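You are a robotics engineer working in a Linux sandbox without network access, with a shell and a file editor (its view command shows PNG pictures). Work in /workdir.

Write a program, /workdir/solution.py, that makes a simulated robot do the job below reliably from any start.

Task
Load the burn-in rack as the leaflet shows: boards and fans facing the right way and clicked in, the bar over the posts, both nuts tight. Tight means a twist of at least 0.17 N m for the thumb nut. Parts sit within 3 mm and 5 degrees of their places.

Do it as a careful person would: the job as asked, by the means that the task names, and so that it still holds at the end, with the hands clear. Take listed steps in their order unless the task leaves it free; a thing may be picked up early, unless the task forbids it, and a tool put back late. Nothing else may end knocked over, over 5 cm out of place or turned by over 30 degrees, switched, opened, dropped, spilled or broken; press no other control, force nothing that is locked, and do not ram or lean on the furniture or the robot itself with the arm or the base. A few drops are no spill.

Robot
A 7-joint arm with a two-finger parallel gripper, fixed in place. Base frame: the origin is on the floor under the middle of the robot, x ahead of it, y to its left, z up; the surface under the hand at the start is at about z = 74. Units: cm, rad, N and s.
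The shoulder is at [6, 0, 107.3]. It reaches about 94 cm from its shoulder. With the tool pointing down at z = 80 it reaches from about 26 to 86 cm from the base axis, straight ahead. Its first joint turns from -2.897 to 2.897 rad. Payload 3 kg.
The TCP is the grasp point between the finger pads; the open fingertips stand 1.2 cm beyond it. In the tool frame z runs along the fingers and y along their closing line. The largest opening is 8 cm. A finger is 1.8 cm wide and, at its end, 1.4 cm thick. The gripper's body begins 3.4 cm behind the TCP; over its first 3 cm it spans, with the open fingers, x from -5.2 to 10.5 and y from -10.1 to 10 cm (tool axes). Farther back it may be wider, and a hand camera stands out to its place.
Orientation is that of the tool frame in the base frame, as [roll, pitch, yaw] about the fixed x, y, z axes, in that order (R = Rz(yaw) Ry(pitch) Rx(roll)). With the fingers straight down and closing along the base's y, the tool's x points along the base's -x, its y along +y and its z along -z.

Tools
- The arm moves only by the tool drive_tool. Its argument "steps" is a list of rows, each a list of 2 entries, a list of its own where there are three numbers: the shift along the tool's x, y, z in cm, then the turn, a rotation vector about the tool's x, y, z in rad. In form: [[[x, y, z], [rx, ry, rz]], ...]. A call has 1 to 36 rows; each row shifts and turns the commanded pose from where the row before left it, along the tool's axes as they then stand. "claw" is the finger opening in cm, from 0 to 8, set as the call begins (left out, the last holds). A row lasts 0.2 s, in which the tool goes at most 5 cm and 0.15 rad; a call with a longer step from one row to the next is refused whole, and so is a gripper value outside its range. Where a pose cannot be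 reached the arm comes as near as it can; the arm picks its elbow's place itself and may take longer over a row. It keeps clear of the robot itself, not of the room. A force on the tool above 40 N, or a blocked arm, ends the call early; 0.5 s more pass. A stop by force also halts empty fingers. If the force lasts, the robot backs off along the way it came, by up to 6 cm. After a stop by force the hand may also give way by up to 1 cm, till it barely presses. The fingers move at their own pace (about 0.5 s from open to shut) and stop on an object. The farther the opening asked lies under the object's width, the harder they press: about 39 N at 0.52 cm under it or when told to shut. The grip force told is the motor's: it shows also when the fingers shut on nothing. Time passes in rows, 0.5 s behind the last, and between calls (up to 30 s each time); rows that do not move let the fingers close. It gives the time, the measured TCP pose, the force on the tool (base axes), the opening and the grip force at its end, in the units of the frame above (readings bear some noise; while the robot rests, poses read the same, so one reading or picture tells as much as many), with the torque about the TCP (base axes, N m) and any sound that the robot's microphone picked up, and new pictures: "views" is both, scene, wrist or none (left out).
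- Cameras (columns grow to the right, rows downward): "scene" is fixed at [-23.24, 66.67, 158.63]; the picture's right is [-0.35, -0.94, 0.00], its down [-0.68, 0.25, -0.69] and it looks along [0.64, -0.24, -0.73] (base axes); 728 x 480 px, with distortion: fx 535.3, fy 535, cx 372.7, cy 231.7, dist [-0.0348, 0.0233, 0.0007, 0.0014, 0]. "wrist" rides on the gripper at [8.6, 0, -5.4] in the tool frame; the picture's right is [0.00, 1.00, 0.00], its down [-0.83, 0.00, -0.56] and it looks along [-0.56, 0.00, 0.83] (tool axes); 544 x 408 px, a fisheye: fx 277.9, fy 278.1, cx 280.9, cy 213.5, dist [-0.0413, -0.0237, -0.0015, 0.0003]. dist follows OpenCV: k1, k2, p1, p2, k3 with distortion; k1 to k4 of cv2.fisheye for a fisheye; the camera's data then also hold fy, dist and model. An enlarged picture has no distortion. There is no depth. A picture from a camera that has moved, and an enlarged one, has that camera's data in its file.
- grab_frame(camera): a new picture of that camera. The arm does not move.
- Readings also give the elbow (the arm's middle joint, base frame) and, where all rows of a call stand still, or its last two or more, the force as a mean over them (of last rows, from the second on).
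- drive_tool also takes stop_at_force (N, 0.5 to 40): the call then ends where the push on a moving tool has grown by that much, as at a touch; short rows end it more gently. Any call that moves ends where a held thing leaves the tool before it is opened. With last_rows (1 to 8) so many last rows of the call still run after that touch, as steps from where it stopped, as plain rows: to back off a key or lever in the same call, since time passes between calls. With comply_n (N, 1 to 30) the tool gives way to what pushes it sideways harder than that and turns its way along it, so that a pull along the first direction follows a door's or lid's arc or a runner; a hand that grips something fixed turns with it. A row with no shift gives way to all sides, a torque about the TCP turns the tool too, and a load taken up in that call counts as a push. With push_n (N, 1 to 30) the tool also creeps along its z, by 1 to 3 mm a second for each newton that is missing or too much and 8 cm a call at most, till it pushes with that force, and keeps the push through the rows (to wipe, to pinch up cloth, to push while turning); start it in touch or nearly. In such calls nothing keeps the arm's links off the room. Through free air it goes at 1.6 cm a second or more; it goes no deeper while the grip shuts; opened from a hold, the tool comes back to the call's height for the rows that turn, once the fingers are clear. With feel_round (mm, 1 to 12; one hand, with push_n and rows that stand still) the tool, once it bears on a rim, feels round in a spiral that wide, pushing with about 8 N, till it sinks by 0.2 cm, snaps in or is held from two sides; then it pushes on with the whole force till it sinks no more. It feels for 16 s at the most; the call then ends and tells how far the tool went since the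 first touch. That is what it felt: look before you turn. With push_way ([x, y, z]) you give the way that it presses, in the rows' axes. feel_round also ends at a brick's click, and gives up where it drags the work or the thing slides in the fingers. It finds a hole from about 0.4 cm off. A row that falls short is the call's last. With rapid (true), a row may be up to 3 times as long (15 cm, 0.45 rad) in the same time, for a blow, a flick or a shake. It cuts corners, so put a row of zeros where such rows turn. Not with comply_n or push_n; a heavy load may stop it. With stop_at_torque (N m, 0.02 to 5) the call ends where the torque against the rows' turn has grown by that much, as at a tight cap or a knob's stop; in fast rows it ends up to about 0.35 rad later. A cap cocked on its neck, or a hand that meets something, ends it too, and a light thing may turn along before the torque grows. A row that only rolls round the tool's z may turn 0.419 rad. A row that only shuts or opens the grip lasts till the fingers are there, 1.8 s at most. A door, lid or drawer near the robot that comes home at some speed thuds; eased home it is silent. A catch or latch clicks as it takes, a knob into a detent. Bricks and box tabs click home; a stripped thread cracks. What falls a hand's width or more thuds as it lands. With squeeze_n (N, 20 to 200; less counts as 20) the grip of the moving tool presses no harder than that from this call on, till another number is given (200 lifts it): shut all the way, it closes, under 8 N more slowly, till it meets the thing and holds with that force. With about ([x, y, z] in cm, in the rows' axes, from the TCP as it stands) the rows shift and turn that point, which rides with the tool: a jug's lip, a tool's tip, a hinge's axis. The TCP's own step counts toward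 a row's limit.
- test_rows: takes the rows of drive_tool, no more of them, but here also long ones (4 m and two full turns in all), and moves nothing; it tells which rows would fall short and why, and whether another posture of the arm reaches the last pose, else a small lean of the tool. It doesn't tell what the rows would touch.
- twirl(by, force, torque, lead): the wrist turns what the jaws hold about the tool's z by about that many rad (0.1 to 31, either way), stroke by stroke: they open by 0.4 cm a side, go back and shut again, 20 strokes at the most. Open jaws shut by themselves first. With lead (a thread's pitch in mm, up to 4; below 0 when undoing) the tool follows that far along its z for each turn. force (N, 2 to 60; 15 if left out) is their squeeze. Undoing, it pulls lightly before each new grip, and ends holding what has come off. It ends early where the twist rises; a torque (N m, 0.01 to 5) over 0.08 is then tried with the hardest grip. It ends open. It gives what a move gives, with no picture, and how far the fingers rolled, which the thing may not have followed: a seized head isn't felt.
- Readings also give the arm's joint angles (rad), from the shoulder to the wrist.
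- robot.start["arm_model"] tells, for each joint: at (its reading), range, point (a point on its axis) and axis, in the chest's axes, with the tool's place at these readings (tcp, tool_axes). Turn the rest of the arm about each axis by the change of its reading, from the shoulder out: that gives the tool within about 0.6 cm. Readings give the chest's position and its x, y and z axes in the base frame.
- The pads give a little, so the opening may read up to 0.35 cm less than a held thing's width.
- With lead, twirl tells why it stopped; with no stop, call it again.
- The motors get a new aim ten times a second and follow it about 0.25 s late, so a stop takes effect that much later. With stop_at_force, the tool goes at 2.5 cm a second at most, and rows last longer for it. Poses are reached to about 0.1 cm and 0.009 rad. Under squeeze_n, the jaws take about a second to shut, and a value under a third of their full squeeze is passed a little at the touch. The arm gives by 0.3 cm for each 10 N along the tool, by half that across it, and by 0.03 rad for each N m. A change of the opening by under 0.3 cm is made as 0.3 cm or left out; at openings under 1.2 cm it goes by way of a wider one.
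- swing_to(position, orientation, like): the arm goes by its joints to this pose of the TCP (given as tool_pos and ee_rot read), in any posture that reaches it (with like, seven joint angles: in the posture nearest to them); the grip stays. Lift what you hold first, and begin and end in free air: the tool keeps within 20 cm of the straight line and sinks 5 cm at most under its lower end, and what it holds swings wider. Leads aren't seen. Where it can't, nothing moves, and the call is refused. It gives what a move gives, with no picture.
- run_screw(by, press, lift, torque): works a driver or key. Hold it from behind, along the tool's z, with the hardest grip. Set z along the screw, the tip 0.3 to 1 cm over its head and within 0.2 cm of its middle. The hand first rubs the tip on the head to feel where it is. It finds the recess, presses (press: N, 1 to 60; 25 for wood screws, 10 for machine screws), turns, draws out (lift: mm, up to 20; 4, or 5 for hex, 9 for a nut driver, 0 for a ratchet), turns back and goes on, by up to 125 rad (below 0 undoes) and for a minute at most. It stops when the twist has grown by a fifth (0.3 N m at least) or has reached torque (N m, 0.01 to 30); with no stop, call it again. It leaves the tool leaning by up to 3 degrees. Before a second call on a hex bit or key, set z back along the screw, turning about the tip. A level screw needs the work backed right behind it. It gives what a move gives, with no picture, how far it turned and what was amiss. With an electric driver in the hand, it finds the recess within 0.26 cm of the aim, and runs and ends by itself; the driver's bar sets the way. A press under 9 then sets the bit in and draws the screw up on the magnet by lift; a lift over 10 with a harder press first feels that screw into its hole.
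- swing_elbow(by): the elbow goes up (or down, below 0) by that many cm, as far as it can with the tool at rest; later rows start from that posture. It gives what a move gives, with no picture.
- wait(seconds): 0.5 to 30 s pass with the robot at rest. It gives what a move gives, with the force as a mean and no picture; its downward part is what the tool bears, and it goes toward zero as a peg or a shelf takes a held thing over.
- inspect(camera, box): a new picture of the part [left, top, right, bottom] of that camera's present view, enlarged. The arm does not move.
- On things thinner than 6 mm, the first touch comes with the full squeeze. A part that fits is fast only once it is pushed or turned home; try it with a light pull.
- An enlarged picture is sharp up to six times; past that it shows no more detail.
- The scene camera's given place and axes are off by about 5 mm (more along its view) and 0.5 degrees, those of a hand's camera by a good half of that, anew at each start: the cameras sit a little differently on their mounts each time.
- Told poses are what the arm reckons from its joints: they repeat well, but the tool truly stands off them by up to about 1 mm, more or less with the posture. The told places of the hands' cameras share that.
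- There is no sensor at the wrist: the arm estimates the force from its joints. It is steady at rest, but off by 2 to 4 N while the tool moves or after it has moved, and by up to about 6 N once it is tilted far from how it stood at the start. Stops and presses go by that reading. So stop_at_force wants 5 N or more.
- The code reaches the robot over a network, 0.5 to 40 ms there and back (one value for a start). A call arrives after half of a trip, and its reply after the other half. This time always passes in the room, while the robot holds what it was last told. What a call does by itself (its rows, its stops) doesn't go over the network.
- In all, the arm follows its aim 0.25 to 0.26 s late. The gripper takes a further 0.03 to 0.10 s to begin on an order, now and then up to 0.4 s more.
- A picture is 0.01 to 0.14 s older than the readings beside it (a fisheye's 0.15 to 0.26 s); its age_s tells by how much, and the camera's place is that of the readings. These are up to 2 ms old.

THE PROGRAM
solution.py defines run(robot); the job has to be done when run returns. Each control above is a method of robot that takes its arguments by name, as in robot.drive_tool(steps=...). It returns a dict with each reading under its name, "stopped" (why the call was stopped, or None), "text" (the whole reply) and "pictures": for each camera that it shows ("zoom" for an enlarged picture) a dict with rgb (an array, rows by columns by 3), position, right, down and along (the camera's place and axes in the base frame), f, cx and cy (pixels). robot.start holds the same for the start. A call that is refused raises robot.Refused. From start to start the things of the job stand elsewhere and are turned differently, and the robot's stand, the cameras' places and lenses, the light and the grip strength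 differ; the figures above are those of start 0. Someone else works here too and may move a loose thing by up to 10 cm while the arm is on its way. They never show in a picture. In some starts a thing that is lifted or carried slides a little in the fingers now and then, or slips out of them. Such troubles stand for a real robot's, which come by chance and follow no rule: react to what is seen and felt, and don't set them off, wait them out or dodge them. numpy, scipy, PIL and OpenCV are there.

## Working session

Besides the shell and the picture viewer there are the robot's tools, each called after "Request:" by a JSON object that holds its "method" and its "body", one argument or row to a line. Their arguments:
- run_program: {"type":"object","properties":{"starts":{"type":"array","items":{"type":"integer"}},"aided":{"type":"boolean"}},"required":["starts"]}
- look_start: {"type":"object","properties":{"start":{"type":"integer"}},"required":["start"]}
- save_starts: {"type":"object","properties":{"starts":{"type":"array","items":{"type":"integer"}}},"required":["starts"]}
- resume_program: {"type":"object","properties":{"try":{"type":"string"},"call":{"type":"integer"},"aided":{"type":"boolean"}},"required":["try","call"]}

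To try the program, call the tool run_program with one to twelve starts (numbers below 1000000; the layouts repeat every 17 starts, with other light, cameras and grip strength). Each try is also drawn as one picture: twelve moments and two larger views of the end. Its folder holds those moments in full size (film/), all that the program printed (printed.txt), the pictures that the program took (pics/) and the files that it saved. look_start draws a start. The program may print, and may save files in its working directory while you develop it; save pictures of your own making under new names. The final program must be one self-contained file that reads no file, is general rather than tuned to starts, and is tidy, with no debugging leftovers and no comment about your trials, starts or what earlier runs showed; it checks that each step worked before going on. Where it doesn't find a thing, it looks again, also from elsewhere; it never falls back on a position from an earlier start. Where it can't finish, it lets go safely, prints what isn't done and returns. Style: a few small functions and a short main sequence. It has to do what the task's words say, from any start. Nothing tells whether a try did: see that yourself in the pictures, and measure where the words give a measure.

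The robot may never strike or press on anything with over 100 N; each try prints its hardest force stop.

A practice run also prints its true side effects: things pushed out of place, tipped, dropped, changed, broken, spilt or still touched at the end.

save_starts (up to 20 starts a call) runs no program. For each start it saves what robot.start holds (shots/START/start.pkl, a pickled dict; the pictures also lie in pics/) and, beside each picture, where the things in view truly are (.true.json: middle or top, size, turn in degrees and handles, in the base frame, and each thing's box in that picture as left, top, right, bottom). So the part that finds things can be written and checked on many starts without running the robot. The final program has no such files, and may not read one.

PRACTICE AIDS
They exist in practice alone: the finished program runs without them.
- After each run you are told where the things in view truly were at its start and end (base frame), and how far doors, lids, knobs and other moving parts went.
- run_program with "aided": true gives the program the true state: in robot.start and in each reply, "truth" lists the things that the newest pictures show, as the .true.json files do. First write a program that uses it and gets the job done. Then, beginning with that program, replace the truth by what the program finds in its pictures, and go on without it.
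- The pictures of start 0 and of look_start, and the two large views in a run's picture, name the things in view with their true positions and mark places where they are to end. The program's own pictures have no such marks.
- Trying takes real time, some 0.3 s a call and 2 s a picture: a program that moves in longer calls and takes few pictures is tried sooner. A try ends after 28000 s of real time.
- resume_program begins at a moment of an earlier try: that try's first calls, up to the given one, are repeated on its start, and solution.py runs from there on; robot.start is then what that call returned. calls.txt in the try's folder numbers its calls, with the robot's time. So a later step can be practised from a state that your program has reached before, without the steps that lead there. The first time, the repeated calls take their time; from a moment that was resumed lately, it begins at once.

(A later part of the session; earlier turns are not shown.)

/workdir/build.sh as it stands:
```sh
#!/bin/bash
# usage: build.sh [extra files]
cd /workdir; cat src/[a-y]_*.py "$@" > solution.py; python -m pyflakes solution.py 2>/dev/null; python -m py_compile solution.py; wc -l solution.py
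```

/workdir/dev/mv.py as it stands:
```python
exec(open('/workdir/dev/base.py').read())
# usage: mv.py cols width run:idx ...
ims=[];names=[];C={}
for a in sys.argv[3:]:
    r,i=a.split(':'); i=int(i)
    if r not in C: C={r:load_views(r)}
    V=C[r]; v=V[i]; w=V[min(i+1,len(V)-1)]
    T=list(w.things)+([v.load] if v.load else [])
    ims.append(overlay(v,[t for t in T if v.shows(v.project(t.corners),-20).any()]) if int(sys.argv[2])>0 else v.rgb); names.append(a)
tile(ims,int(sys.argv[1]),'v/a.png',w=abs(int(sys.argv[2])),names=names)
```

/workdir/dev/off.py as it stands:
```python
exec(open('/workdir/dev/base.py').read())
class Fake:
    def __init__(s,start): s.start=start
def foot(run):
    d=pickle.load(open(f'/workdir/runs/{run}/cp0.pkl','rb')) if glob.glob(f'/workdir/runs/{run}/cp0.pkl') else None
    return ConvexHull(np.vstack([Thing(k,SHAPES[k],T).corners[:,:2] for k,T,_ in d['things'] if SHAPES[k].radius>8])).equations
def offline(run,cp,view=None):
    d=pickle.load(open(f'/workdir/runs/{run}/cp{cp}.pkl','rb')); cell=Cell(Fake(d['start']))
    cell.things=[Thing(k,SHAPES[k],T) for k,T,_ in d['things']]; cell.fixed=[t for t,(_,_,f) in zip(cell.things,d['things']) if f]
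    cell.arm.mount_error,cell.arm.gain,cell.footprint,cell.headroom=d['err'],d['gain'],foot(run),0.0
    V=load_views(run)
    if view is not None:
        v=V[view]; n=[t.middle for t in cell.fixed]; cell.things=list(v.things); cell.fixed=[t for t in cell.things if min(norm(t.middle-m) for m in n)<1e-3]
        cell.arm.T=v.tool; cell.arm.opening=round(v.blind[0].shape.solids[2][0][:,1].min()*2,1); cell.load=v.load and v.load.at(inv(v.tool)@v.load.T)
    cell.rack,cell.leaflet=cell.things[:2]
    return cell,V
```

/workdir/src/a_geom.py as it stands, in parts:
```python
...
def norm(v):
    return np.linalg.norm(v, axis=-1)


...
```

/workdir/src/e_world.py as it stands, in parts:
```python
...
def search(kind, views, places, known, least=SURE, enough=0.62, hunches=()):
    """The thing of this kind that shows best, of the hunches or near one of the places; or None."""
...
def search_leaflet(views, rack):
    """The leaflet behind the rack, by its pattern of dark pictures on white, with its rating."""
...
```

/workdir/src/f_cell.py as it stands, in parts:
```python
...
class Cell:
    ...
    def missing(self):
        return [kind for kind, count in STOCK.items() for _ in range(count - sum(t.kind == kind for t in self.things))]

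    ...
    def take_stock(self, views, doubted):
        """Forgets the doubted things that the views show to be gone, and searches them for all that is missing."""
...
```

```bash
cd /workdir && cat > dev/t34.py <<'E'
exec(open('/workdir/dev/off.py').read())
import re
# t34 run.. : replays the first take_stock, and compares with what the run had at its first step
log=[]; trace=lambda *a: log.append(a)
for run in sys.argv[1:]:
    cell,V=offline(run,0); old=cell.things[2:]; cell.things=cell.things[:2]; cell.fixed=list(cell.things); t0=time.time(); log.clear()
    a=int(re.search(r' v(\d+) leaflet',open(f'runs/{run}/log.txt').read())[1]); b=int(re.search(r' v(\d+) surveyed',open(f'runs/{run}/log.txt').read())[1])
    cell.leaflet.T=search_leaflet(V[a-8:a:2],cell.rack)[1].T
    cell.take_stock(V[a:b],[])
    d=[min(norm(t.middle-o.middle) for o in old if o.kind==t.kind) for t in cell.things[2:]]
    print(run,b-a,'missing',cell.missing(),'worst',round(max(d),2),'sleeve',[l[2][:3] for l in log if l[:2]==('search','sleeve')],f'{time.time()-t0:.0f}s',flush=True)
E
ls runs | grep 031 | tr '\n' ' '; (timeout 550 python dev/t30.py sleeve '' 033_start76 033_start78 033_start84 2>&1 | cut -c5-150 > /tmp/o1 & timeout 550 python dev/t34.py $(ls runs | grep 031 | head -6) > /tmp/o2 2>&1; wait); tr -s ' ' < /tmp/o1; cut -c5-230 /tmp/o2
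```

```text
031_start34 031_start35 031_start36 031_start37 031_start39 031_start42 031_start43 031_start46 031_start47 031_start48 031_start49 031_start50 start76 192 4 tilt 0->0 dyaw -0 d [ 0. -0. 0.] old [0.71 0.66 0.66] new [0.66 0.66 0.66 0.66 0.71] 0.71 12s
start76 214 4 tilt 0->0 dyaw 0 d [0.02 0.02 0.05] old [0.66 0.61 0.61] new [0.68 0.74] 0.74 1s
start76 219 4 tilt 0->0 dyaw -2 d [-0.01 0.01 0.04] old [0.72 0.67 0.67] new [0.68 0.74] 0.74 1s
start76 228 4 tilt 90->90 dyaw -90 d [ 0. -0.01 0.01] old [0.5 0.46 0.45] new [0.72 0.78] 0.78 1s
start76 237 2 tilt 90->90 dyaw -107 d [ 0.07 -0.05 -0.14] old [0.44 0.44] new [0.74] 0.74 0s
start76 242 4 tilt 0->0 dyaw -1 d [ 0. 0.02 -0.01] old [0.62 0.57 0.57] new [0.69 0.67] 0.69 1s
start76 254 2 tilt 0->0 dyaw 1 d [-0. 0. -0.] old [0.77 0.73] new [0.72 0.77] 0.77 1s
start78 170 2 tilt 0->0 dyaw -0 d [0. 0. 0.] old [0.89 0.83] new [0.84 0.89] 0.89 1s
start78 177 4 tilt 0->7 dyaw 63 d [0.03 0.38 0.13] old [0.62 0.56 0.25] new [ 0.05 0.15 -0.25] 0.15 33s
start78 181 4 tilt 0->6 dyaw 82 d [-0.02 -0.24 -0.06] old [0.63 0.56 0.41] new [-0.02 -0.03 -0.07] -0.02 44s
start78 185 2 tilt 0->0 dyaw -1 d [0. 0. 0.] old [0.87 0.82] new [0.82 0.87] 0.87 1s
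start78 195 4 tilt 0->0 dyaw 1 d [ 0.02 -0.02 0. ] old [0.68 0.48 0.41] new [-0.04 -0.05 0.04] 0.04 37s
start78 199 4 tilt 0->0 dyaw 1 d [-0.06 -0.65 0.01] old [0.63 0.53 0.35] new [-0.1 -0.04 -0.04] -0.04 36s
start78 203 4 tilt 1->7 dyaw 59 d [ 0. -0.27 -0.18] old [0.63 0.58 0.58] new [-0.07 -0.02 -0.04] -0.02 44s
start78 207 4 tilt 2->5 dyaw -0 d [0.03 0.18 0.05] old [0.5 0.49 0.13] new [ 0.04 0.06 -0.25] 0.06 37s
start78 260 4 tilt 90->90 dyaw 90 d [-0. 0.01 0. ] old [0.39 0.34 0.34] new [0.43 0.43 0.48] 0.48 68s
start78 266 2 tilt 90->90 dyaw -50 d [-0.04 -0. 0.13] old [0.3 0.29] new [0.4 0.39] 0.40 40s
start78 270 2 tilt 90->90 dyaw -160 d [-0.02 -0.03 0.04] old [0.25 0.24] new [0.41 0.41] 0.41 43s
start78 274 2 tilt 90->90 dyaw -90 d [ 0.07 -0.07 0.1 ] old [0.33 0.31] new [0.4 0.4] 0.40 49s
start78 286 4 tilt 0->0 dyaw -1 d [-0. 0.01 -0. ] old [0.71 0.67 0.67] new [-0.16 0.56 -0.11 0.56 0.6 ] 0.60 74s
start34 6 missing [] worst 0.11 sleeve [['0.69@69,27/1', '0.19@67,23/90'], ['0.56@58,37/0', '0.36@5,32/0', '0.33@9,36/0']] 194s
start35 6 missing [] worst 0.07 sleeve [['0.74@55,31/0'], ['0.70@66,20/1']] 137s
start36 6 missing [] worst 0.12 sleeve [['0.69@55,20/2'], ['0.79@65,9/1']] 123s
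```

```bash
cd /workdir && python dev/mv.py 4 +400 033_start78:260 033_start78:266 033_start78:270 033_start78:286 2>&1 | tail -1
```

```text
(no output)
```

View /workdir/v/a.png

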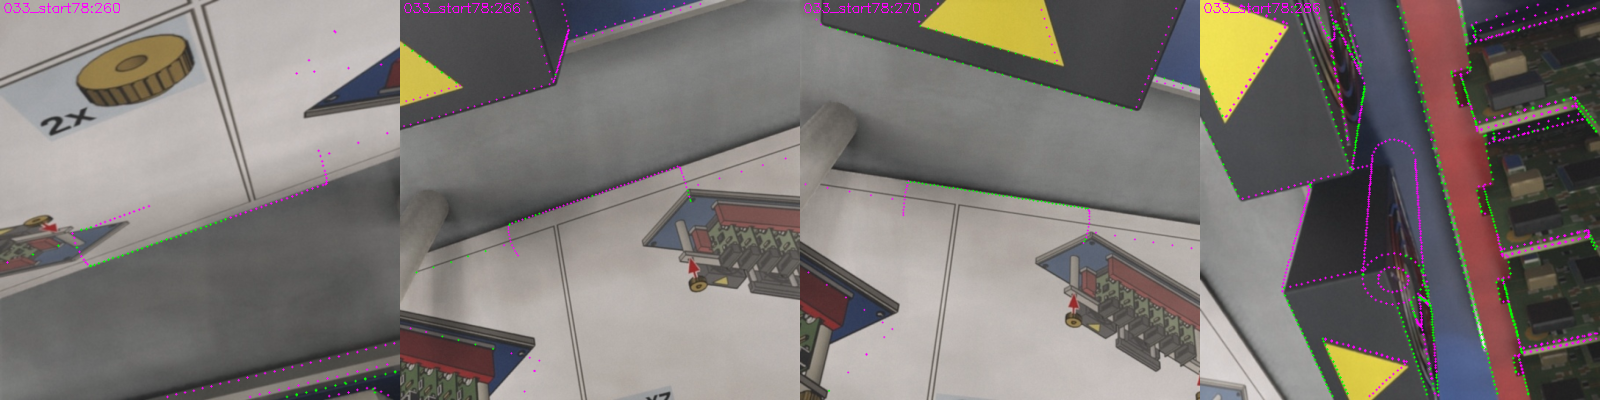

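```bash
cd /workdir && rm -rf /tmp/src_bak6 && cp -r src /tmp/src_bak6 && ./build.sh dev/hook.py
```

```text
1903 solution.py
```

Request:
{"method": "run_program", "body": {
  "starts": [85,86,87,88,89,90,93,94,95,98,99,100]
}}

```text
start 85: the program ran to its end; ended at 3396 s after 1423 calls; force stops 0; side effects: none; picture: runs/034_start85/film.png
truly, at the start (base frame, cm): card guide middle [58.5, 14.9, 76.1], turned -45.0 degrees; spacer sleeve middle [58.1, 37.1, 78.2], turned -45.0 degrees; card guide middle [59.9, 22.2, 76.1], turned 131.0 degrees; spacer sleeve middle [68.7, 26.5, 78.2], turned -45.0 degrees; hold-down bar middle [36.9, 44.2, 76.8], turned -49.0 degrees; burn-in board middle [18.5, 71.6, 79.4], turned -160.0 degrees; burn-in board middle [21.6, 72.8, 79.4], turned -160.0 degrees; burn-in board middle [24.7, 73.9, 79.4], turned -160.0 degrees; burn-in board middle [27.8, 75.0, 79.4], turned -160.0 degrees; burn-in board middle [30.9, 76.2, 79.4], turned -160.0 degrees; burn-in board middle [34.0, 77.3, 79.4], turned -160.0 degrees; cooling fan middle [65.1, 40.4, 78.2], turned -45.0 degrees; thumb nut middle [63.5, 34.4, 75.5], turned 62.0 degrees; cooling fan middle [72.0, 33.6, 78.2], turned -45.0 degrees; thumb nut middle [82.7, 28.8, 74.7], turned -121.0 degrees; fittings holder middle [65.9, 34.3, 75.1], turned -45.0 degrees
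truly, at the end (base frame, cm): card guide middle [46.4, 53.5, 77.5], turned -45.0 degrees; spacer sleeve middle [36.7, 61.4, 78.8], turned -39.0 degrees; card guide middle [41.8, 48.8, 77.5], turned 135.0 degrees; hold-down bar middle [45.6, 52.6, 85.1], turned 135.0 degrees; burn-in board middle [39.2, 56.0, 80.8], turned -45.0 degrees; burn-in board middle [41.3, 53.9, 80.8], turned -45.0 degrees; burn-in board middle [43.4, 51.8, 80.8], turned -45.0 degrees; burn-in board middle [45.5, 49.6, 80.8], turned -45.0 degrees; burn-in board middle [47.7, 47.5, 80.8], turned -45.0 degrees; burn-in board middle [49.8, 45.4, 80.8], turned -45.0 degrees; cooling fan middle [51.8, 53.0, 78.8], turned -45.0 degrees; thumb nut middle [36.7, 61.4, 83.8], turned 44.0 degrees; cooling fan middle [45.9, 58.9, 78.8], turned -45.0 degrees; thumb nut middle [54.4, 43.8, 83.8], turned 137.0 degrees; board holder middle [26.6, 74.6, 74.7], turned -69.0 degrees; leaflet middle [69.7, 61.4, 87.3], turned -55.0 degrees
The rack is loaded.

start 86: the program ran to its end; ended at 2008 s after 951 calls; force stops 0; side effects: none; picture: runs/034_start86/film.png
truly, at the start (base frame, cm): card guide middle [52.8, 21.1, 76.1], turned -59.0 degrees; spacer sleeve middle [55.2, 31.0, 78.2], turned -44.0 degrees; card guide middle [59.8, 44.3, 76.1], turned 43.0 degrees; spacer sleeve middle [66.0, 20.5, 78.2], turned -44.0 degrees; hold-down bar middle [29.6, 34.4, 76.8], turned -36.0 degrees; burn-in board middle [12.5, 53.0, 79.4], turned -123.0 degrees; burn-in board middle [14.3, 55.8, 79.4], turned -123.0 degrees; burn-in board middle [16.2, 58.5, 79.4], turned -123.0 degrees; burn-in board middle [18.0, 61.3, 79.4], turned -123.0 degrees; burn-in board middle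 [19.8, 64.0, 79.4], turned -123.0 degrees; burn-in board middle [21.6, 66.8, 79.4], turned -123.0 degrees; cooling fan middle [62.3, 34.3, 78.2], turned -44.0 degrees; thumb nut middle [58.7, 27.6, 75.5], turned -44.0 degrees; cooling fan middle [69.1, 27.6, 78.2], turned -44.0 degrees; thumb nut middle [74.6, 34.5, 74.7], turned 135.0 degrees; board holder middle [17.3, 60.3, 74.7], turned -33.0 degrees
truly, at the end (base frame, cm): card guide middle [42.8, 49.9, 77.5], turned -45.0 degrees; spacer sleeve middle [50.8, 40.3, 78.8], turned 43.0 degrees; card guide middle [38.2, 45.3, 77.5], turned 135.0 degrees; spacer sleeve middle [33.2, 58.0, 78.8], turned 3.0 degrees; hold-down bar middle [42.0, 49.2, 85.1], turned -45.0 degrees; burn-in board middle [35.6, 52.5, 80.8], turned -45.0 degrees; burn-in board middle [37.8, 50.3, 80.8], turned -45.0 degrees; burn-in board middle [39.9, 48.2, 80.8], turned -45.0 degrees; burn-in board middle [42.0, 46.1, 80.8], turned -45.0 degrees; burn-in board middle [44.1, 44.0, 80.8], turned -45.0 degrees; burn-in board middle [46.2, 41.9, 80.8], turned -45.0 degrees; cooling fan middle [48.3, 49.4, 78.8], turned -45.0 degrees; thumb nut middle [50.8, 40.2, 83.8], turned -59.0 degrees; cooling fan middle [42.4, 55.4, 78.8], turned -45.0 degrees; thumb nut middle [33.2, 57.9, 83.8], turned -153.0 degrees; leaflet middle [53.9, 77.5, 87.3], turned -55.0 degrees
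The rack is loaded.

start 87: the program ran to its end; ended at 3295 s after 1394 calls; force stops 8, the hardest at 69 N; side effects: none; picture: runs/034_start87/film.png
truly, at the start (base frame, cm): card guide middle [73.4, 28.2, 76.1], turned 116.0 degrees; spacer sleeve middle [54.7, 20.3, 78.2], turned -49.0 degrees; card guide middle [51.2, 10.3, 76.1], turned 150.0 degrees; spacer sleeve middle [64.5, 8.9, 78.2], turned -49.0 degrees; hold-down bar middle [36.1, 31.7, 76.8], turned -53.0 degrees; burn-in board middle [15.7, 51.3, 79.4], turned -123.0 degrees; burn-in board middle [17.6, 54.0, 79.4], turned -123.0 degrees; burn-in board middle [19.4, 56.8, 79.4], turned -123.0 degrees; burn-in board middle [21.2, 59.5, 79.4], turned -123.0 degrees; burn-in board middle [23.0, 62.3, 79.4], turned -123.0 degrees; burn-in board middle [24.8, 65.1, 79.4], turned -123.0 degrees; cooling fan middle [62.0, 23.0, 78.2], turned -49.0 degrees; thumb nut middle [58.7, 18.4, 75.5], turned 150.0 degrees; cooling fan middle [68.3, 15.8, 78.2], turned -49.0 degrees; thumb nut middle [60.4, 13.3, 75.5], turned 7.0 degrees; fittings holder middle [62.2, 16.9, 75.1], turned -49.0 degrees
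truly, at the end (base frame, cm): card guide middle [38.2, 38.2, 77.5], turned 135.0 degrees; spacer sleeve middle [33.2, 50.8, 78.8], turned -9.0 degrees; card guide middle [42.8, 42.8, 77.5], turned -45.0 degrees; hold-down bar middle [42.0, 42.0, 85.1], turned 135.0 degrees; burn-in board middle [35.6, 45.4, 80.8], turned -45.0 degrees; burn-in board middle [37.8, 43.3, 80.8], turned -45.0 degrees; burn-in board middle [39.9, 41.1, 80.8], turned -45.0 degrees; burn-in board middle [42.0, 39.0, 80.8], turned -45.0 degrees; burn-in board middle [44.1, 36.9, 80.8], turned -45.0 degrees; burn-in board middle [46.2, 34.8, 80.8], turned -45.0 degrees; cooling fan middle [48.3, 42.3, 78.8], turned -45.0 degrees; thumb nut middle [50.8, 33.2, 83.8], turned 151.0 degrees; cooling fan middle [42.4, 48.3, 78.8], turned -45.0 degrees; thumb nut middle [33.2, 50.8, 83.8], turned 9.0 degrees; board holder middle [20.5, 58.5, 74.7], turned -34.0 degrees; leaflet middle [55.6, 64.9, 87.3], turned -65.0 degrees
The rack is loaded.

start 88: the program ran to its end; ended at 2351 s after 1075 calls; force stops 0; side effects: none; picture: runs/034_start88/film.png
truly, at the start (base frame, cm): card guide middle [54.1, 4.6, 76.1], turned 126.0 degrees; spacer sleeve middle [50.1, 23.0, 78.2], turned -50.0 degrees; card guide middle [69.7, 35.4, 76.1], turned -67.0 degrees; spacer sleeve middle [59.8, 11.5, 78.2], turned -50.0 degrees; hold-down bar middle [29.4, 30.1, 76.8], turned -54.0 degrees; burn-in board middle [10.6, 47.5, 79.4], turned -102.0 degrees; burn-in board middle [11.2, 50.7, 79.4], turned -102.0 degrees; burn-in board middle [11.9, 54.0, 79.4], turned -102.0 degrees; burn-in board middle [12.6, 57.2, 79.4], turned -102.0 degrees; burn-in board middle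 [13.3, 60.4, 79.4], turned -102.0 degrees; burn-in board middle [14.0, 63.6, 79.4], turned -102.0 degrees; cooling fan middle [57.5, 25.6, 78.2], turned -50.0 degrees; thumb nut middle [54.5, 21.4, 75.5], turned 4.0 degrees; cooling fan middle [63.6, 18.2, 78.2], turned -50.0 degrees; thumb nut middle [77.1, 16.5, 74.7], turned 48.0 degrees; board holder middle [12.4, 56.0, 74.7], turned -12.0 degrees
truly, at the end (base frame, cm): card guide middle [39.3, 39.3, 77.5], turned -45.0 degrees; spacer sleeve middle [29.7, 47.3, 78.8], turned -29.0 degrees; card guide middle [34.7, 34.7, 77.5], turned 135.0 degrees; spacer sleeve middle [47.3, 29.6, 78.8], turned 60.0 degrees; hold-down bar middle [38.5, 38.4, 85.1], turned 135.0 degrees; burn-in board middle [32.1, 41.9, 80.8], turned -45.0 degrees; burn-in board middle [34.2, 39.7, 80.8], turned -44.0 degrees; burn-in board middle [36.3, 37.6, 80.8], turned -45.0 degrees; burn-in board middle [38.5, 35.5, 80.8], turned -45.0 degrees; burn-in board middle [40.6, 33.4, 80.8], turned -45.0 degrees; burn-in board middle [42.7, 31.3, 80.8], turned -45.0 degrees; cooling fan middle [44.8, 38.8, 78.8], turned -45.0 degrees; thumb nut middle [47.3, 29.6, 83.8], turned 75.0 degrees; cooling fan middle [38.8, 44.8, 78.8], turned -45.0 degrees; thumb nut middle [29.6, 47.3, 83.8], turned 52.0 degrees; leaflet middle [46.9, 64.4, 87.3], turned -28.0 degrees
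The rack is loaded.

start 89: the program ran to its end; ended at 2875 s after 1288 calls; force stops 0; side effects: none; picture: runs/034_start89/film.png
truly, at the start (base frame, cm): card guide middle [52.8, 21.8, 76.1], turned 49.0 degrees; spacer sleeve middle [61.4, 18.5, 78.2], turned -33.0 degrees; card guide middle [63.6, 4.9, 76.1], turned -48.0 degrees; spacer sleeve middle [73.9, 10.3, 78.2], turned -33.0 degrees; hold-down bar middle [35.4, 28.2, 76.8], turned 118.0 degrees; burn-in board middle [13.4, 41.9, 79.4], turned -128.0 degrees; burn-in board middle [15.4, 44.5, 79.4], turned -128.0 degrees; burn-in board middle [17.4, 47.1, 79.4], turned -128.0 degrees; burn-in board middle [19.5, 49.7, 79.4], turned -128.0 degrees; burn-in board middle [21.5, 52.3, 79.4], turned -128.0 degrees; burn-in board middle [23.5, 54.9, 79.4], turned -128.0 degrees; cooling fan middle [67.7, 23.1, 78.2], turned -33.0 degrees; thumb nut middle [65.5, 15.8, 75.5], turned -33.0 degrees; cooling fan middle [75.7, 17.9, 78.2], turned -33.0 degrees; thumb nut middle [69.8, 13.0, 75.5], turned -33.0 degrees; fittings holder middle [69.6, 17.3, 75.1], turned -33.0 degrees
truly, at the end (base frame, cm): card guide middle [41.7, 34.7, 77.5], turned 135.0 degrees; card guide middle [46.4, 39.3, 77.5], turned -45.0 degrees; spacer sleeve middle [36.7, 47.3, 78.8], turned 15.0 degrees; hold-down bar middle [45.5, 38.5, 85.1], turned -45.0 degrees; burn-in board middle [39.2, 41.9, 80.8], turned -45.0 degrees; burn-in board middle [41.3, 39.7, 80.8], turned -45.0 degrees; burn-in board middle [43.4, 37.6, 80.8], turned -45.0 degrees; burn-in board middle [45.5, 35.5, 80.8], turned -45.0 degrees; burn-in board middle [47.7, 33.4, 80.8], turned -45.0 degrees; burn-in board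 middle [49.8, 31.3, 80.8], turned -45.0 degrees; cooling fan middle [51.8, 38.8, 78.8], turned -45.0 degrees; thumb nut middle [54.4, 29.6, 83.8], turned -136.0 degrees; cooling fan middle [45.9, 44.8, 78.8], turned -45.0 degrees; thumb nut middle [36.7, 47.3, 83.8], turned -21.0 degrees; board holder middle [18.5, 48.8, 74.7], turned -37.0 degrees; leaflet middle [69.9, 50.4, 87.3], turned -53.0 degrees
The rack is loaded.

start 90: the program ran to its end; ended at 2467 s after 1127 calls; force stops 0; side effects: none; picture: runs/034_start90/film.png
truly, at the start (base frame, cm): card guide middle [58.1, 18.5, 76.1], turned -35.0 degrees; spacer sleeve middle [66.4, 28.4, 78.2], turned -24.0 degrees; card guide middle [59.8, 36.4, 76.1], turned -135.0 degrees; spacer sleeve middle [80.1, 22.2, 78.2], turned -24.0 degrees; hold-down bar middle [41.1, 41.7, 76.8], turned -40.0 degrees; burn-in board middle [25.3, 55.2, 79.4], turned -110.0 degrees; burn-in board middle [26.5, 58.3, 79.4], turned -110.0 degrees; burn-in board middle [27.6, 61.4, 79.4], turned -110.0 degrees; burn-in board middle [28.7, 64.5, 79.4], turned -110.0 degrees; burn-in board middle [29.9, 67.6, 79.4], turned -110.0 degrees; burn-in board middle [31.0, 70.7, 79.4], turned -110.0 degrees; cooling fan middle [71.9, 33.9, 78.2], turned -24.0 degrees; thumb nut middle [70.9, 26.3, 75.5], turned -24.0 degrees; cooling fan middle [80.6, 29.9, 78.2], turned -24.0 degrees; thumb nut middle [76.2, 26.2, 75.5], turned 77.0 degrees
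truly, at the end (base frame, cm): card guide middle [49.9, 49.9, 77.5], turned -45.0 degrees; spacer sleeve middle [57.9, 40.2, 78.8], turned 77.0 degrees; card guide middle [45.3, 45.3, 77.5], turned 135.0 degrees; spacer sleeve middle [40.3, 57.9, 78.8], turned -74.0 degrees; hold-down bar middle [49.1, 49.1, 85.1], turned 135.0 degrees; burn-in board middle [42.7, 52.5, 80.8], turned -45.0 degrees; burn-in board middle [44.8, 50.4, 80.8], turned -45.0 degrees; burn-in board middle [46.9, 48.2, 80.8], turned -45.0 degrees; burn-in board middle [49.1, 46.1, 80.8], turned -45.0 degrees; burn-in board middle [51.2, 44.0, 80.8], turned -45.0 degrees; burn-in board middle [53.3, 41.9, 80.8], turned -45.0 degrees; cooling fan middle [49.4, 55.4, 78.8], turned -45.0 degrees; thumb nut middle [40.2, 57.9, 83.8], turned -9.0 degrees; cooling fan middle [55.4, 49.4, 78.8], turned -45.0 degrees; thumb nut middle [57.9, 40.2, 83.8], turned 92.0 degrees; leaflet middle [77.8, 63.6, 87.3], turned -41.0 degrees
The rack is loaded.

start 93: the program ran to its end; ended at 2700 s after 1206 calls; force stops 0; side effects: none; picture: runs/034_start93/film.png
truly, at the start (base frame, cm): card guide middle [73.5, -54.0, 76.1], turned -169.0 degrees; spacer sleeve middle [63.3, -32.5, 78.2], turned -90.0 degrees; card guide middle [74.2, -10.4, 76.1], turned -104.0 degrees; spacer sleeve middle [63.3, -47.5, 78.2], turned -90.0 degrees; hold-down bar middle [43.1, -10.5, 76.8], turned -90.0 degrees; burn-in board middle [56.6, 19.3, 79.4], turned -173.0 degrees; burn-in board middle [59.9, 19.7, 79.4], turned -173.0 degrees; burn-in board middle [63.1, 20.1, 79.4], turned -173.0 degrees; burn-in board middle [66.4, 20.5, 79.4], turned -173.0 degrees; burn-in board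 middle [69.7, 20.8, 79.4], turned -173.0 degrees; burn-in board middle [73.0, 21.2, 79.4], turned -173.0 degrees; cooling fan middle [70.6, -35.2, 78.2], turned -90.0 degrees; thumb nut middle [64.0, -26.9, 74.7], turned -60.0 degrees; cooling fan middle [70.6, -44.8, 78.2], turned -90.0 degrees; thumb nut middle [64.5, -41.5, 75.5], turned -90.0 degrees; board holder middle [65.2, 20.3, 74.7], turned -83.0 degrees
truly, at the end (base frame, cm): card guide middle [65.6, -10.0, 77.5], turned -90.0 degrees; spacer sleeve middle [64.4, 2.5, 78.8], turned -54.0 degrees; card guide middle [59.0, -10.0, 77.5], turned 90.0 degrees; spacer sleeve middle [64.4, -22.5, 78.8], turned -145.0 degrees; hold-down bar middle [64.4, -10.1, 85.1], turned -90.0 degrees; burn-in board middle [62.3, -3.1, 80.8], turned -90.0 degrees; burn-in board middle [62.3, -6.1, 80.8], turned -90.0 degrees; burn-in board middle [62.3, -9.1, 80.8], turned -90.0 degrees; burn-in board middle [62.3, -12.1, 80.8], turned -90.0 degrees; burn-in board middle [62.3, -15.1, 80.8], turned -90.0 degrees; burn-in board middle [62.3, -18.1, 80.8], turned -90.0 degrees; cooling fan middle [69.1, -14.2, 78.8], turned -90.0 degrees; thumb nut middle [64.4, 2.5, 83.8], turned -102.0 degrees; cooling fan middle [69.1, -5.8, 78.8], turned -90.0 degrees; thumb nut middle [64.4, -22.5, 83.8], turned 107.0 degrees; leaflet middle [92.6, -15.1, 87.3], turned -86.0 degrees
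The rack is loaded.

start 94: the program ran to its end; ended at 2191 s after 997 calls; force stops 0; side effects: none; picture: runs/034_start94/film.png
truly, at the start (base frame, cm): card guide middle [49.7, 14.6, 76.1], turned 112.0 degrees; spacer sleeve middle [56.8, 29.0, 78.2], turned -52.0 degrees; card guide middle [33.0, 34.1, 76.1], turned -50.0 degrees; spacer sleeve middle [66.0, 17.2, 78.2], turned -52.0 degrees; hold-down bar middle [30.6, 30.6, 76.8], turned -45.0 degrees; burn-in board middle [14.9, 45.5, 79.4], turned -140.0 degrees; burn-in board middle [17.4, 47.6, 79.4], turned -140.0 degrees; burn-in board middle [20.0, 49.7, 79.4], turned -140.0 degrees; burn-in board middle [22.5, 51.8, 79.4], turned -140.0 degrees; burn-in board middle [25.0, 53.9, 79.4], turned -140.0 degrees; burn-in board middle [27.6, 56.0, 79.4], turned -140.0 degrees; cooling fan middle [64.2, 31.4, 78.2], turned -52.0 degrees; thumb nut middle [59.8, 25.1, 75.5], turned -52.0 degrees; cooling fan middle [72.9, 30.2, 75.2], turned 127.0 degrees; thumb nut middle [82.0, 17.5, 74.7], turned 1.0 degrees; fittings holder middle [64.2, 25.2, 75.1], turned -52.0 degrees
truly, at the end (base frame, cm): card guide middle [42.8, 42.8, 77.5], turned -45.0 degrees; spacer sleeve middle [33.2, 50.9, 78.8], turned -41.0 degrees; card guide middle [38.2, 38.2, 77.5], turned 135.0 degrees; spacer sleeve middle [50.8, 33.1, 78.8], turned 54.0 degrees; hold-down bar middle [42.1, 42.0, 85.1], turned -45.0 degrees; burn-in board middle [35.6, 45.4, 80.8], turned -45.0 degrees; burn-in board middle [37.8, 43.3, 80.8], turned -45.0 degrees; burn-in board middle [39.9, 41.2, 80.8], turned -45.0 degrees; burn-in board middle [42.0, 39.0, 80.8], turned -45.0 degrees; burn-in board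 middle [44.1, 36.9, 80.8], turned -45.0 degrees; burn-in board middle [46.2, 34.8, 80.8], turned -45.0 degrees; cooling fan middle [48.3, 42.4, 78.8], turned -45.0 degrees; thumb nut middle [50.8, 33.2, 83.8], turned -83.0 degrees; cooling fan middle [42.4, 48.3, 78.8], turned -45.0 degrees; thumb nut middle [33.2, 50.8, 83.8], turned -1.0 degrees; leaflet middle [47.4, 64.8, 87.3], turned -44.0 degrees
The rack is loaded.

start 95: the program ran to its end; ended at 2077 s after 945 calls; force stops 0; side effects: none; picture: runs/034_start95/film.png
truly, at the start (base frame, cm): card guide middle [44.6, 6.4, 76.1], turned 128.0 degrees; spacer sleeve middle [62.9, 12.6, 78.2], turned -47.0 degrees; card guide middle [63.2, 0.5, 76.1], turned 150.0 degrees; spacer sleeve middle [73.1, 1.7, 78.2], turned -47.0 degrees; hold-down bar middle [38.6, 21.8, 76.8], turned 133.0 degrees; burn-in board middle [15.9, 44.2, 79.4], turned -169.0 degrees; burn-in board middle [19.2, 44.8, 79.4], turned -169.0 degrees; burn-in board middle [22.4, 45.5, 79.4], turned -169.0 degrees; burn-in board middle [25.6, 46.1, 79.4], turned -169.0 degrees; burn-in board middle [28.9, 46.8, 79.4], turned -169.0 degrees; burn-in board middle [32.1, 47.4, 79.4], turned -169.0 degrees; cooling fan middle [70.0, 15.6, 78.2], turned -47.0 degrees; thumb nut middle [66.2, 9.0, 75.5], turned -47.0 degrees; cooling fan middle [76.6, 8.6, 78.2], turned -47.0 degrees; thumb nut middle [69.8, 5.3, 75.5], turned -47.0 degrees; fittings holder middle [70.5, 9.5, 75.1], turned -47.0 degrees
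truly, at the end (base frame, cm): card guide middle [41.7, 27.6, 77.5], turned 135.0 degrees; spacer sleeve middle [54.4, 22.6, 78.8], turned -96.0 degrees; card guide middle [46.4, 32.2, 77.5], turned -45.0 degrees; spacer sleeve middle [36.7, 40.2, 78.8], turned -7.0 degrees; hold-down bar middle [45.5, 31.5, 85.1], turned -45.0 degrees; burn-in board middle [39.2, 34.8, 80.8], turned -45.0 degrees; burn-in board middle [41.3, 32.7, 80.8], turned -45.0 degrees; burn-in board middle [43.4, 30.5, 80.8], turned -45.0 degrees; burn-in board middle [45.5, 28.4, 80.8], turned -44.0 degrees; burn-in board middle [47.7, 26.3, 80.8], turned -45.0 degrees; burn-in board middle [49.8, 24.2, 80.8], turned -45.0 degrees; cooling fan middle [45.9, 37.7, 78.8], turned -45.0 degrees; thumb nut middle [54.4, 22.5, 83.8], turned -40.0 degrees; cooling fan middle [51.8, 31.7, 78.8], turned -45.0 degrees; thumb nut middle [36.7, 40.2, 83.8], turned -41.0 degrees; leaflet middle [62.2, 46.1, 87.3], turned -40.0 degrees
The rack is loaded.

start 98: the program ran to its end; ended at 2435 s after 1100 calls; force stops 0; side effects: none; picture: runs/034_start98/film.png
truly, at the start (base frame, cm): card guide middle [63.4, 4.8, 76.1], turned -45.0 degrees; spacer sleeve middle [75.5, 25.1, 78.2], turned -37.0 degrees; card guide middle [72.9, 14.9, 76.1], turned -38.0 degrees; spacer sleeve middle [87.5, 16.1, 78.2], turned -37.0 degrees; hold-down bar middle [48.7, 31.9, 76.8], turned -57.0 degrees; burn-in board middle [34.4, 56.5, 79.4], turned -109.0 degrees; burn-in board middle [35.5, 59.6, 79.4], turned -109.0 degrees; burn-in board middle [36.5, 62.8, 79.4], turned -109.0 degrees; burn-in board middle [37.6, 65.9, 79.4], turned -109.0 degrees; burn-in board middle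 [38.6, 69.0, 79.4], turned -109.0 degrees; burn-in board middle [39.7, 72.2, 79.4], turned -109.0 degrees; cooling fan middle [82.0, 29.3, 78.2], turned -37.0 degrees; thumb nut middle [68.8, 28.2, 74.7], turned 62.0 degrees; cooling fan middle [89.7, 23.6, 78.2], turned -37.0 degrees; thumb nut middle [83.6, 19.0, 75.5], turned -37.0 degrees
truly, at the end (base frame, cm): card guide middle [57.0, 42.8, 77.5], turned -45.0 degrees; spacer sleeve middle [65.0, 33.2, 78.8], turned 61.0 degrees; card guide middle [52.4, 38.2, 77.5], turned 135.0 degrees; spacer sleeve middle [47.3, 50.8, 78.8], turned -76.0 degrees; hold-down bar middle [56.2, 41.9, 85.1], turned 135.0 degrees; burn-in board middle [49.8, 45.4, 80.8], turned -45.0 degrees; burn-in board middle [51.9, 43.3, 80.8], turned -45.0 degrees; burn-in board middle [54.0, 41.1, 80.8], turned -45.0 degrees; burn-in board middle [56.1, 39.0, 80.8], turned -45.0 degrees; burn-in board middle [58.3, 36.9, 80.8], turned -45.0 degrees; burn-in board middle [60.4, 34.8, 80.8], turned -45.0 degrees; cooling fan middle [62.4, 42.3, 78.8], turned -45.0 degrees; thumb nut middle [65.0, 33.1, 83.8], turned 48.0 degrees; cooling fan middle [56.5, 48.3, 78.8], turned -45.0 degrees; thumb nut middle [47.3, 50.8, 83.8], turned 3.0 degrees; leaflet middle [83.3, 54.5, 87.3], turned -49.0 degrees
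The rack is loaded.

start 99: the program ran to its end; ended at 2184 s after 1023 calls; force stops 0; side effects: none; picture: runs/034_start99/film.png
truly, at the start (base frame, cm): card guide middle [75.6, 18.6, 76.1], turned 128.0 degrees; spacer sleeve middle [72.1, 32.1, 78.2], turned -45.0 degrees; card guide middle [58.8, 23.2, 76.1], turned 138.0 degrees; spacer sleeve middle [82.8, 21.5, 78.2], turned -45.0 degrees; hold-down bar middle [30.8, 38.8, 76.8], turned -50.0 degrees; burn-in board middle [29.4, 55.7, 79.4], turned -105.0 degrees; burn-in board middle [30.2, 58.9, 79.4], turned -105.0 degrees; burn-in board middle [31.1, 62.1, 79.4], turned -105.0 degrees; burn-in board middle [31.9, 65.3, 79.4], turned -105.0 degrees; burn-in board middle [32.8, 68.5, 79.4], turned -105.0 degrees; burn-in board middle [33.6, 71.7, 79.4], turned -105.0 degrees; cooling fan middle [79.2, 35.4, 78.2], turned -45.0 degrees; thumb nut middle [75.6, 28.6, 75.5], turned -45.0 degrees; cooling fan middle [86.0, 28.6, 78.2], turned -45.0 degrees; thumb nut middle [85.8, 19.9, 74.9], turned -54.0 degrees; board holder middle [31.6, 64.2, 74.7], turned -15.0 degrees
truly, at the end (base frame, cm): card guide middle [53.4, 46.4, 77.5], turned -45.0 degrees; spacer sleeve middle [61.5, 36.7, 78.8], turned 54.0 degrees; card guide middle [48.8, 41.8, 77.5], turned 135.0 degrees; spacer sleeve middle [43.8, 54.4, 78.8], turned -5.0 degrees; hold-down bar middle [52.6, 45.6, 85.1], turned -45.0 degrees; burn-in board middle [46.2, 48.9, 80.8], turned -45.0 degrees; burn-in board middle [48.4, 46.8, 80.8], turned -45.0 degrees; burn-in board middle [50.5, 44.7, 80.8], turned -45.0 degrees; burn-in board middle [52.6, 42.6, 80.8], turned -45.0 degrees; burn-in board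 middle [54.7, 40.5, 80.8], turned -45.0 degrees; burn-in board middle [56.8, 38.3, 80.8], turned -45.0 degrees; cooling fan middle [58.9, 45.9, 78.8], turned -45.0 degrees; thumb nut middle [61.4, 36.7, 83.8], turned -37.0 degrees; cooling fan middle [53.0, 51.8, 78.8], turned -45.0 degrees; thumb nut middle [43.8, 54.4, 83.8], turned -40.0 degrees; leaflet middle [82.5, 56.8, 87.3], turned -48.0 degrees
The rack is loaded.

start 100: the program ran to its end; ended at 2712 s after 1171 calls; force stops 0; side effects: none; picture: runs/034_start100/film.png
truly, at the start (base frame, cm): card guide middle [52.3, 16.9, 76.1], turned 149.0 degrees; spacer sleeve middle [65.2, 33.5, 78.2], turned -55.0 degrees; card guide middle [55.1, 24.1, 76.1], turned -58.0 degrees; spacer sleeve middle [73.8, 21.2, 78.2], turned -55.0 degrees; hold-down bar middle [38.2, 42.1, 76.8], turned -38.0 degrees; burn-in board middle [20.4, 61.9, 79.4], turned -141.0 degrees; burn-in board middle [23.0, 64.0, 79.4], turned -141.0 degrees; burn-in board middle [25.6, 66.1, 79.4], turned -141.0 degrees; burn-in board middle [28.1, 68.1, 79.4], turned -141.0 degrees; burn-in board middle [30.7, 70.2, 79.4], turned -141.0 degrees; burn-in board middle [33.3, 72.3, 79.4], turned -141.0 degrees; cooling fan middle [70.5, 42.3, 75.8], turned -134.0 degrees; thumb nut middle [60.4, 37.3, 75.0], turned -111.0 degrees; cooling fan middle [78.2, 27.6, 78.2], turned -55.0 degrees; thumb nut middle [71.0, 25.2, 75.5], turned -55.0 degrees
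truly, at the end (base frame, cm): card guide middle [49.9, 49.9, 77.5], turned -45.0 degrees; spacer sleeve middle [40.2, 57.9, 78.8], turned -44.0 degrees; card guide middle [45.3, 45.3, 77.5], turned 135.0 degrees; spacer sleeve middle [57.9, 40.2, 78.8], turned 50.0 degrees; hold-down bar middle [49.1, 49.1, 85.1], turned 135.0 degrees; burn-in board middle [42.7, 52.5, 80.8], turned -45.0 degrees; burn-in board middle [44.8, 50.3, 80.8], turned -45.0 degrees; burn-in board middle [47.0, 48.2, 80.8], turned -45.0 degrees; burn-in board middle [49.1, 46.1, 80.8], turned -45.0 degrees; burn-in board middle [51.2, 44.0, 80.8], turned -44.0 degrees; burn-in board middle [53.3, 41.9, 80.8], turned -45.0 degrees; cooling fan middle [49.4, 55.4, 78.8], turned -45.0 degrees; thumb nut middle [57.9, 40.2, 83.8], turned -3.0 degrees; cooling fan middle [55.4, 49.4, 78.8], turned -44.0 degrees; thumb nut middle [40.2, 57.9, 83.8], turned -48.0 degrees; leaflet middle [58.4, 76.5, 87.3], turned -58.0 degrees
The rack is loaded.
```

```bash
cd /workdir; for r in runs/034_*; do echo "$(basename $r | cut -c5-) $(grep -E 'TROUBLE' $r/log.txt | cut -d' ' -f5- | cut -c1-46 | sort | uniq -c | tr -s ' ' | tr '\n' ';') twist $(grep ' twist ' $r/log.txt | awk '{print $5}' | tr '\n' ' ')"; done; grep -n "passed its limit" runs/034_start87/log.txt | cut -d' ' -f2- | tr -s ' ' | cut -c1-170
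```

```text
start100  1 a part has slipped out of the fingers; 1 the board cannot be turned upright; twist twirl 0.45 twirl 0.48 
start85  5 a part has slipped out of the fingers; twist twirl 0.32 twirl 0.29 
start86  twist twirl 0.25 twirl 0.28 
start87  2 a part has slipped out of the fingers; 2 there is no clear way for the hand; twist twirl 0.43 twirl 0.43 
start88  1 a part has slipped out of the fingers; twist twirl 0.24 twirl 0.37 
start89  2 a part has slipped out of the fingers; 1 the fingers did not get round the guide; twist twirl 0.30 twirl 0.40 
start90  2 a part has slipped out of the fingers; twist twirl 0.24 twirl 0.32 
start93  4 a part has slipped out of the fingers; twist twirl 0.29 twirl 0.21 
start94  twist twirl 0.35 twirl 0.27 
start95  twist twirl 0.33 twirl 0.42 
start98  twist twirl 0.28 twirl 0.11 twirl 0.14 0.28 
start99  1 the nut cannot be turned upright; twist twirl 0.29 0.29 
c220 v43 * drive_tool {} 503.50 [18.37 46.89 82.15] [-1.00 -0.50 4.70] 3.86 stops so far: 1, the hardest at 55 N | stopped in row 32: the force on the tool passed its lim
c221 v43 * drive_tool {} 511.60 [21.46 48.79 84.69] [0.40 -0.90 9.20] 3.86 stops so far: 2, the hardest at 55 N | stopped in row 31: the force on the tool passed its limi
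c223 v43 * drive_tool {} 523.20 [26.20 44.94 80.16] [2.40 -2.00 1.50] 3.86 stops so far: 3, the hardest at 55 N | stopped in row 15: the force on the tool passed its limi
c225 v43 * drive_tool {} 541.90 [22.10 54.92 84.59] [-2.50 0.70 8.30] 3.86 stops so far: 4, the hardest at 55 N | stopped in row 35: the force on the tool passed its limi
c226 v43 * drive_tool {} 550.30 [25.48 56.76 84.74] [0.70 0.50 6.80] 3.86 stops so far: 5, the hardest at 55 N | stopped in row 30: the force on the tool passed its limit
c228 v43 * drive_tool {} 562.00 [30.23 53.11 83.95] [0.00 -0.80 2.20] 3.81 stops so far: 6, the hardest at 69 N | stopped in row 14: the force on the tool passed its limi
c231 v43 * drive_tool {} 581.60 [28.58 60.89 84.58] [-0.10 0.50 7.70] 3.81 stops so far: 7, the hardest at 69 N | stopped in row 4: the force on the tool passed its limit
c234 v43 * drive_tool {} 604.00 [33.04 53.59 82.36] [4.80 -0.40 -0.50] 3.81 stops so far: 8, the hardest at 69 N | stopped in row 27: the force on the tool passed its lim
```

```bash
cd /workdir && awk '/ c18[0-9] /{f=1} f' runs/034_start87/log.txt | grep -v joints | cut -d' ' -f2- | tr -s ' ' | cut -c1-175 | grep -vE " search " | head -42; python dev/mv.py 4 +400 034_start87:38 034_start87:40 034_start87:41 034_start87:42 | tail -1
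```

```text
c180 v37 load [0.27 0.88] <[0.41 0.04 0.97] r[-0.56 -9.18 9.36]>
c180 v37 no low way
c180 v37 TROUBLE there is no clear way for the hand
c181 v37 * drive_tool {'stop_at_force': 6} 395.60 [15.47 52.74 84.46] [0.60 -0.50 0.80] 3.73 stopped in row 7: the force on the tool changed by as much as was asked; the comma
c188 v38 * swing_elbow {'by': 20} 410.90 [16.01 51.79 90.91] [1.40 -0.20 0.50] 4.83 out of reach, approached as far as the arm can: row 1
c192 v39 * swing_elbow {'by': 20} 415.60 [17.27 51.05 93.45] [0.70 0.20 0.00] 4.83 out of reach, approached as far as the arm can: row 1
c196 v40 * swing_elbow {'by': 20} 423.90 [15.12 50.34 93.43] [0.60 0.60 1.00] 4.83 out of reach, approached as far as the arm can: row 1
c198 v41 size_up board<[12.59 49.85 75.34] yaw 35.3 tilt 97.0> [-0.18 0.90 -0.04 0.90] [-3.26 -1.93 -4.59]
c198 v41 plan board (1, 1, -45) -20 False <[45.9 35.2 76.5] r[ -0.04 0. 134.72]> lean 52.01 44.97
c202 v41 * swing_elbow {'by': 20} 462.90 [5.53 46.74 79.20] [2.40 1.40 -0.50] 5.94 out of reach, approached as far as the arm can: row 1
c204 v42 hover 0.97 <[0.11 0.06 0.13] r[-0.01 -0.24 -0.92]>
c219 v43 load [0.52 0.91] <[0.36 0.01 0.52] r[ 3.35 1.15 -2.35]>
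c219 v43 no low way
c219 v43 TROUBLE there is no clear way for the hand
c220 v43 * drive_tool {} 503.50 [18.37 46.89 82.15] [-1.00 -0.50 4.70] 3.86 stops so far: 1, the hardest at 55 N | stopped in row 32: the force on the tool passed its limit at
c221 v43 * drive_tool {} 511.60 [21.46 48.79 84.69] [0.40 -0.90 9.20] 3.86 stops so far: 2, the hardest at 55 N | stopped in row 31: the force on the tool passed its limit at 
c222 v43 * drive_tool {} 519.80 [25.74 45.32 86.88] [0.00 -0.50 2.10] 3.86 stops so far: 2, the hardest at 55 N
c223 v43 * drive_tool {} 523.20 [26.20 44.94 80.16] [2.40 -2.00 1.50] 3.86 stops so far: 3, the hardest at 55 N | stopped in row 15: the force on the tool passed its limit at 
c224 v43 * drive_tool {} 534.30 [24.53 49.56 86.88] [1.10 0.00 0.10] 3.86 stops so far: 3, the hardest at 55 N
c225 v43 * drive_tool {} 541.90 [22.10 54.92 84.59] [-2.50 0.70 8.30] 3.86 stops so far: 4, the hardest at 55 N | stopped in row 35: the force on the tool passed its limit at 
c226 v43 * drive_tool {} 550.30 [25.48 56.76 84.74] [0.70 0.50 6.80] 3.86 stops so far: 5, the hardest at 55 N | stopped in row 30: the force on the tool passed its limit at 4
c227 v43 * drive_tool {} 558.70 [29.62 53.44 86.89] [0.70 -0.30 1.50] 3.81 stops so far: 5, the hardest at 55 N
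c228 v43 * drive_tool {} 562.00 [30.23 53.11 83.95] [0.00 -0.80 2.20] 3.81 stops so far: 6, the hardest at 69 N | stopped in row 14: the force on the tool passed its limit at 
c229 v43 * drive_tool {} 572.70 [29.58 56.53 91.85] [0.30 -0.50 1.70] 3.81 stops so far: 6, the hardest at 69 N
c230 v43 * drive_tool {} 580.40 [28.37 60.26 86.15] [-1.30 0.20 0.70] 3.81 stops so far: 6, the hardest at 69 N
c231 v43 * drive_tool {} 581.60 [28.58 60.89 84.58] [-0.10 0.50 7.70] 3.81 stops so far: 7, the hardest at 69 N | stopped in row 4: the force on the tool passed its limit at 4
c232 v43 * drive_tool {} 590.40 [29.83 58.73 91.76] [0.10 -0.10 -0.20] 3.81 stops so far: 7, the hardest at 69 N
c233 v43 * drive_tool {} 598.10 [32.44 54.54 91.83] [2.00 0.30 -0.30] 3.81 stops so far: 7, the hardest at 69 N
c234 v43 * drive_tool {} 604.00 [33.04 53.59 82.36] [4.80 -0.40 -0.50] 3.81 stops so far: 8, the hardest at 69 N | stopped in row 27: the force on the tool passed its limit at
c235 v43 * drive_tool {} 615.10 [38.58 47.57 94.94] [1.70 0.10 -0.20] 3.81 stops so far: 8, the hardest at 69 N
c236 v43 * drive_tool {} 622.80 [47.33 31.67 94.90] [-1.60 0.60 0.90] 3.81 stops so far: 8, the hardest at 69 N
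c237 v43 * drive_tool {} 629.50 [48.41 28.30 78.81] [-1.60 -0.10 0.70] 3.81 stops so far: 8, the hardest at 69 N
c238 v43 * drive_tool {'stop_at_force': 6} 631.10 [48.41 28.33 78.55] [-1.20 0.60 2.10] 3.81 stops so far: 8, the hardest at 69 N | stopped in row 5: the force on the tool cha
c239 v43 * drive_tool {'claw': 4.8} 632.40 [48.41 28.34 78.59] [-1.10 -0.70 2.40] 4.82 stops so far: 8, the hardest at 69 N
c240 v43 * drive_tool {} 635.10 [44.73 29.81 81.64] [-2.10 0.50 0.20] 4.82 stops so far: 8, the hardest at 69 N
c241 v43 * drive_tool {'stop_at_force': 20} 637.20 [42.62 30.77 83.51] [-1.80 1.30 2.60] 4.82 stops so far: 8, the hardest at 69 N
c242 v43 * drive_tool {} 642.80 [52.26 26.01 88.78] [1.50 0.40 0.40] 4.82 stops so far: 8, the hardest at 69 N
c243 v43 * drive_tool {} 643.50 [52.26 26.00 88.78] [1.40 0.40 0.40] 4.82 stops so far: 8, the hardest at 69 N
c245 v44 * drive_tool {} 650.30 [52.14 25.80 88.78] [1.20 0.00 1.60] 4.82 stops so far: 8, the hardest at 69 N
c246 v44 * swing_elbow {'by': 20} 651.10 [52.14 25.80 88.78] [1.20 -0.10 1.40] 4.82 out of reach, approached as far as the arm can: row 1 | stops so far: 8, the hardest at 69 
c247 v44 * drive_tool {} 651.80 [52.14 25.80 88.78] [1.20 0.00 1.30] 4.82 stops so far: 8, the hardest at 69 N
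c249 v45 * drive_tool {} 655.20 [51.37 24.66 91.45] [0.60 -1.30 0.60] 4.82 stops so far: 8, the hardest at 69 N
```

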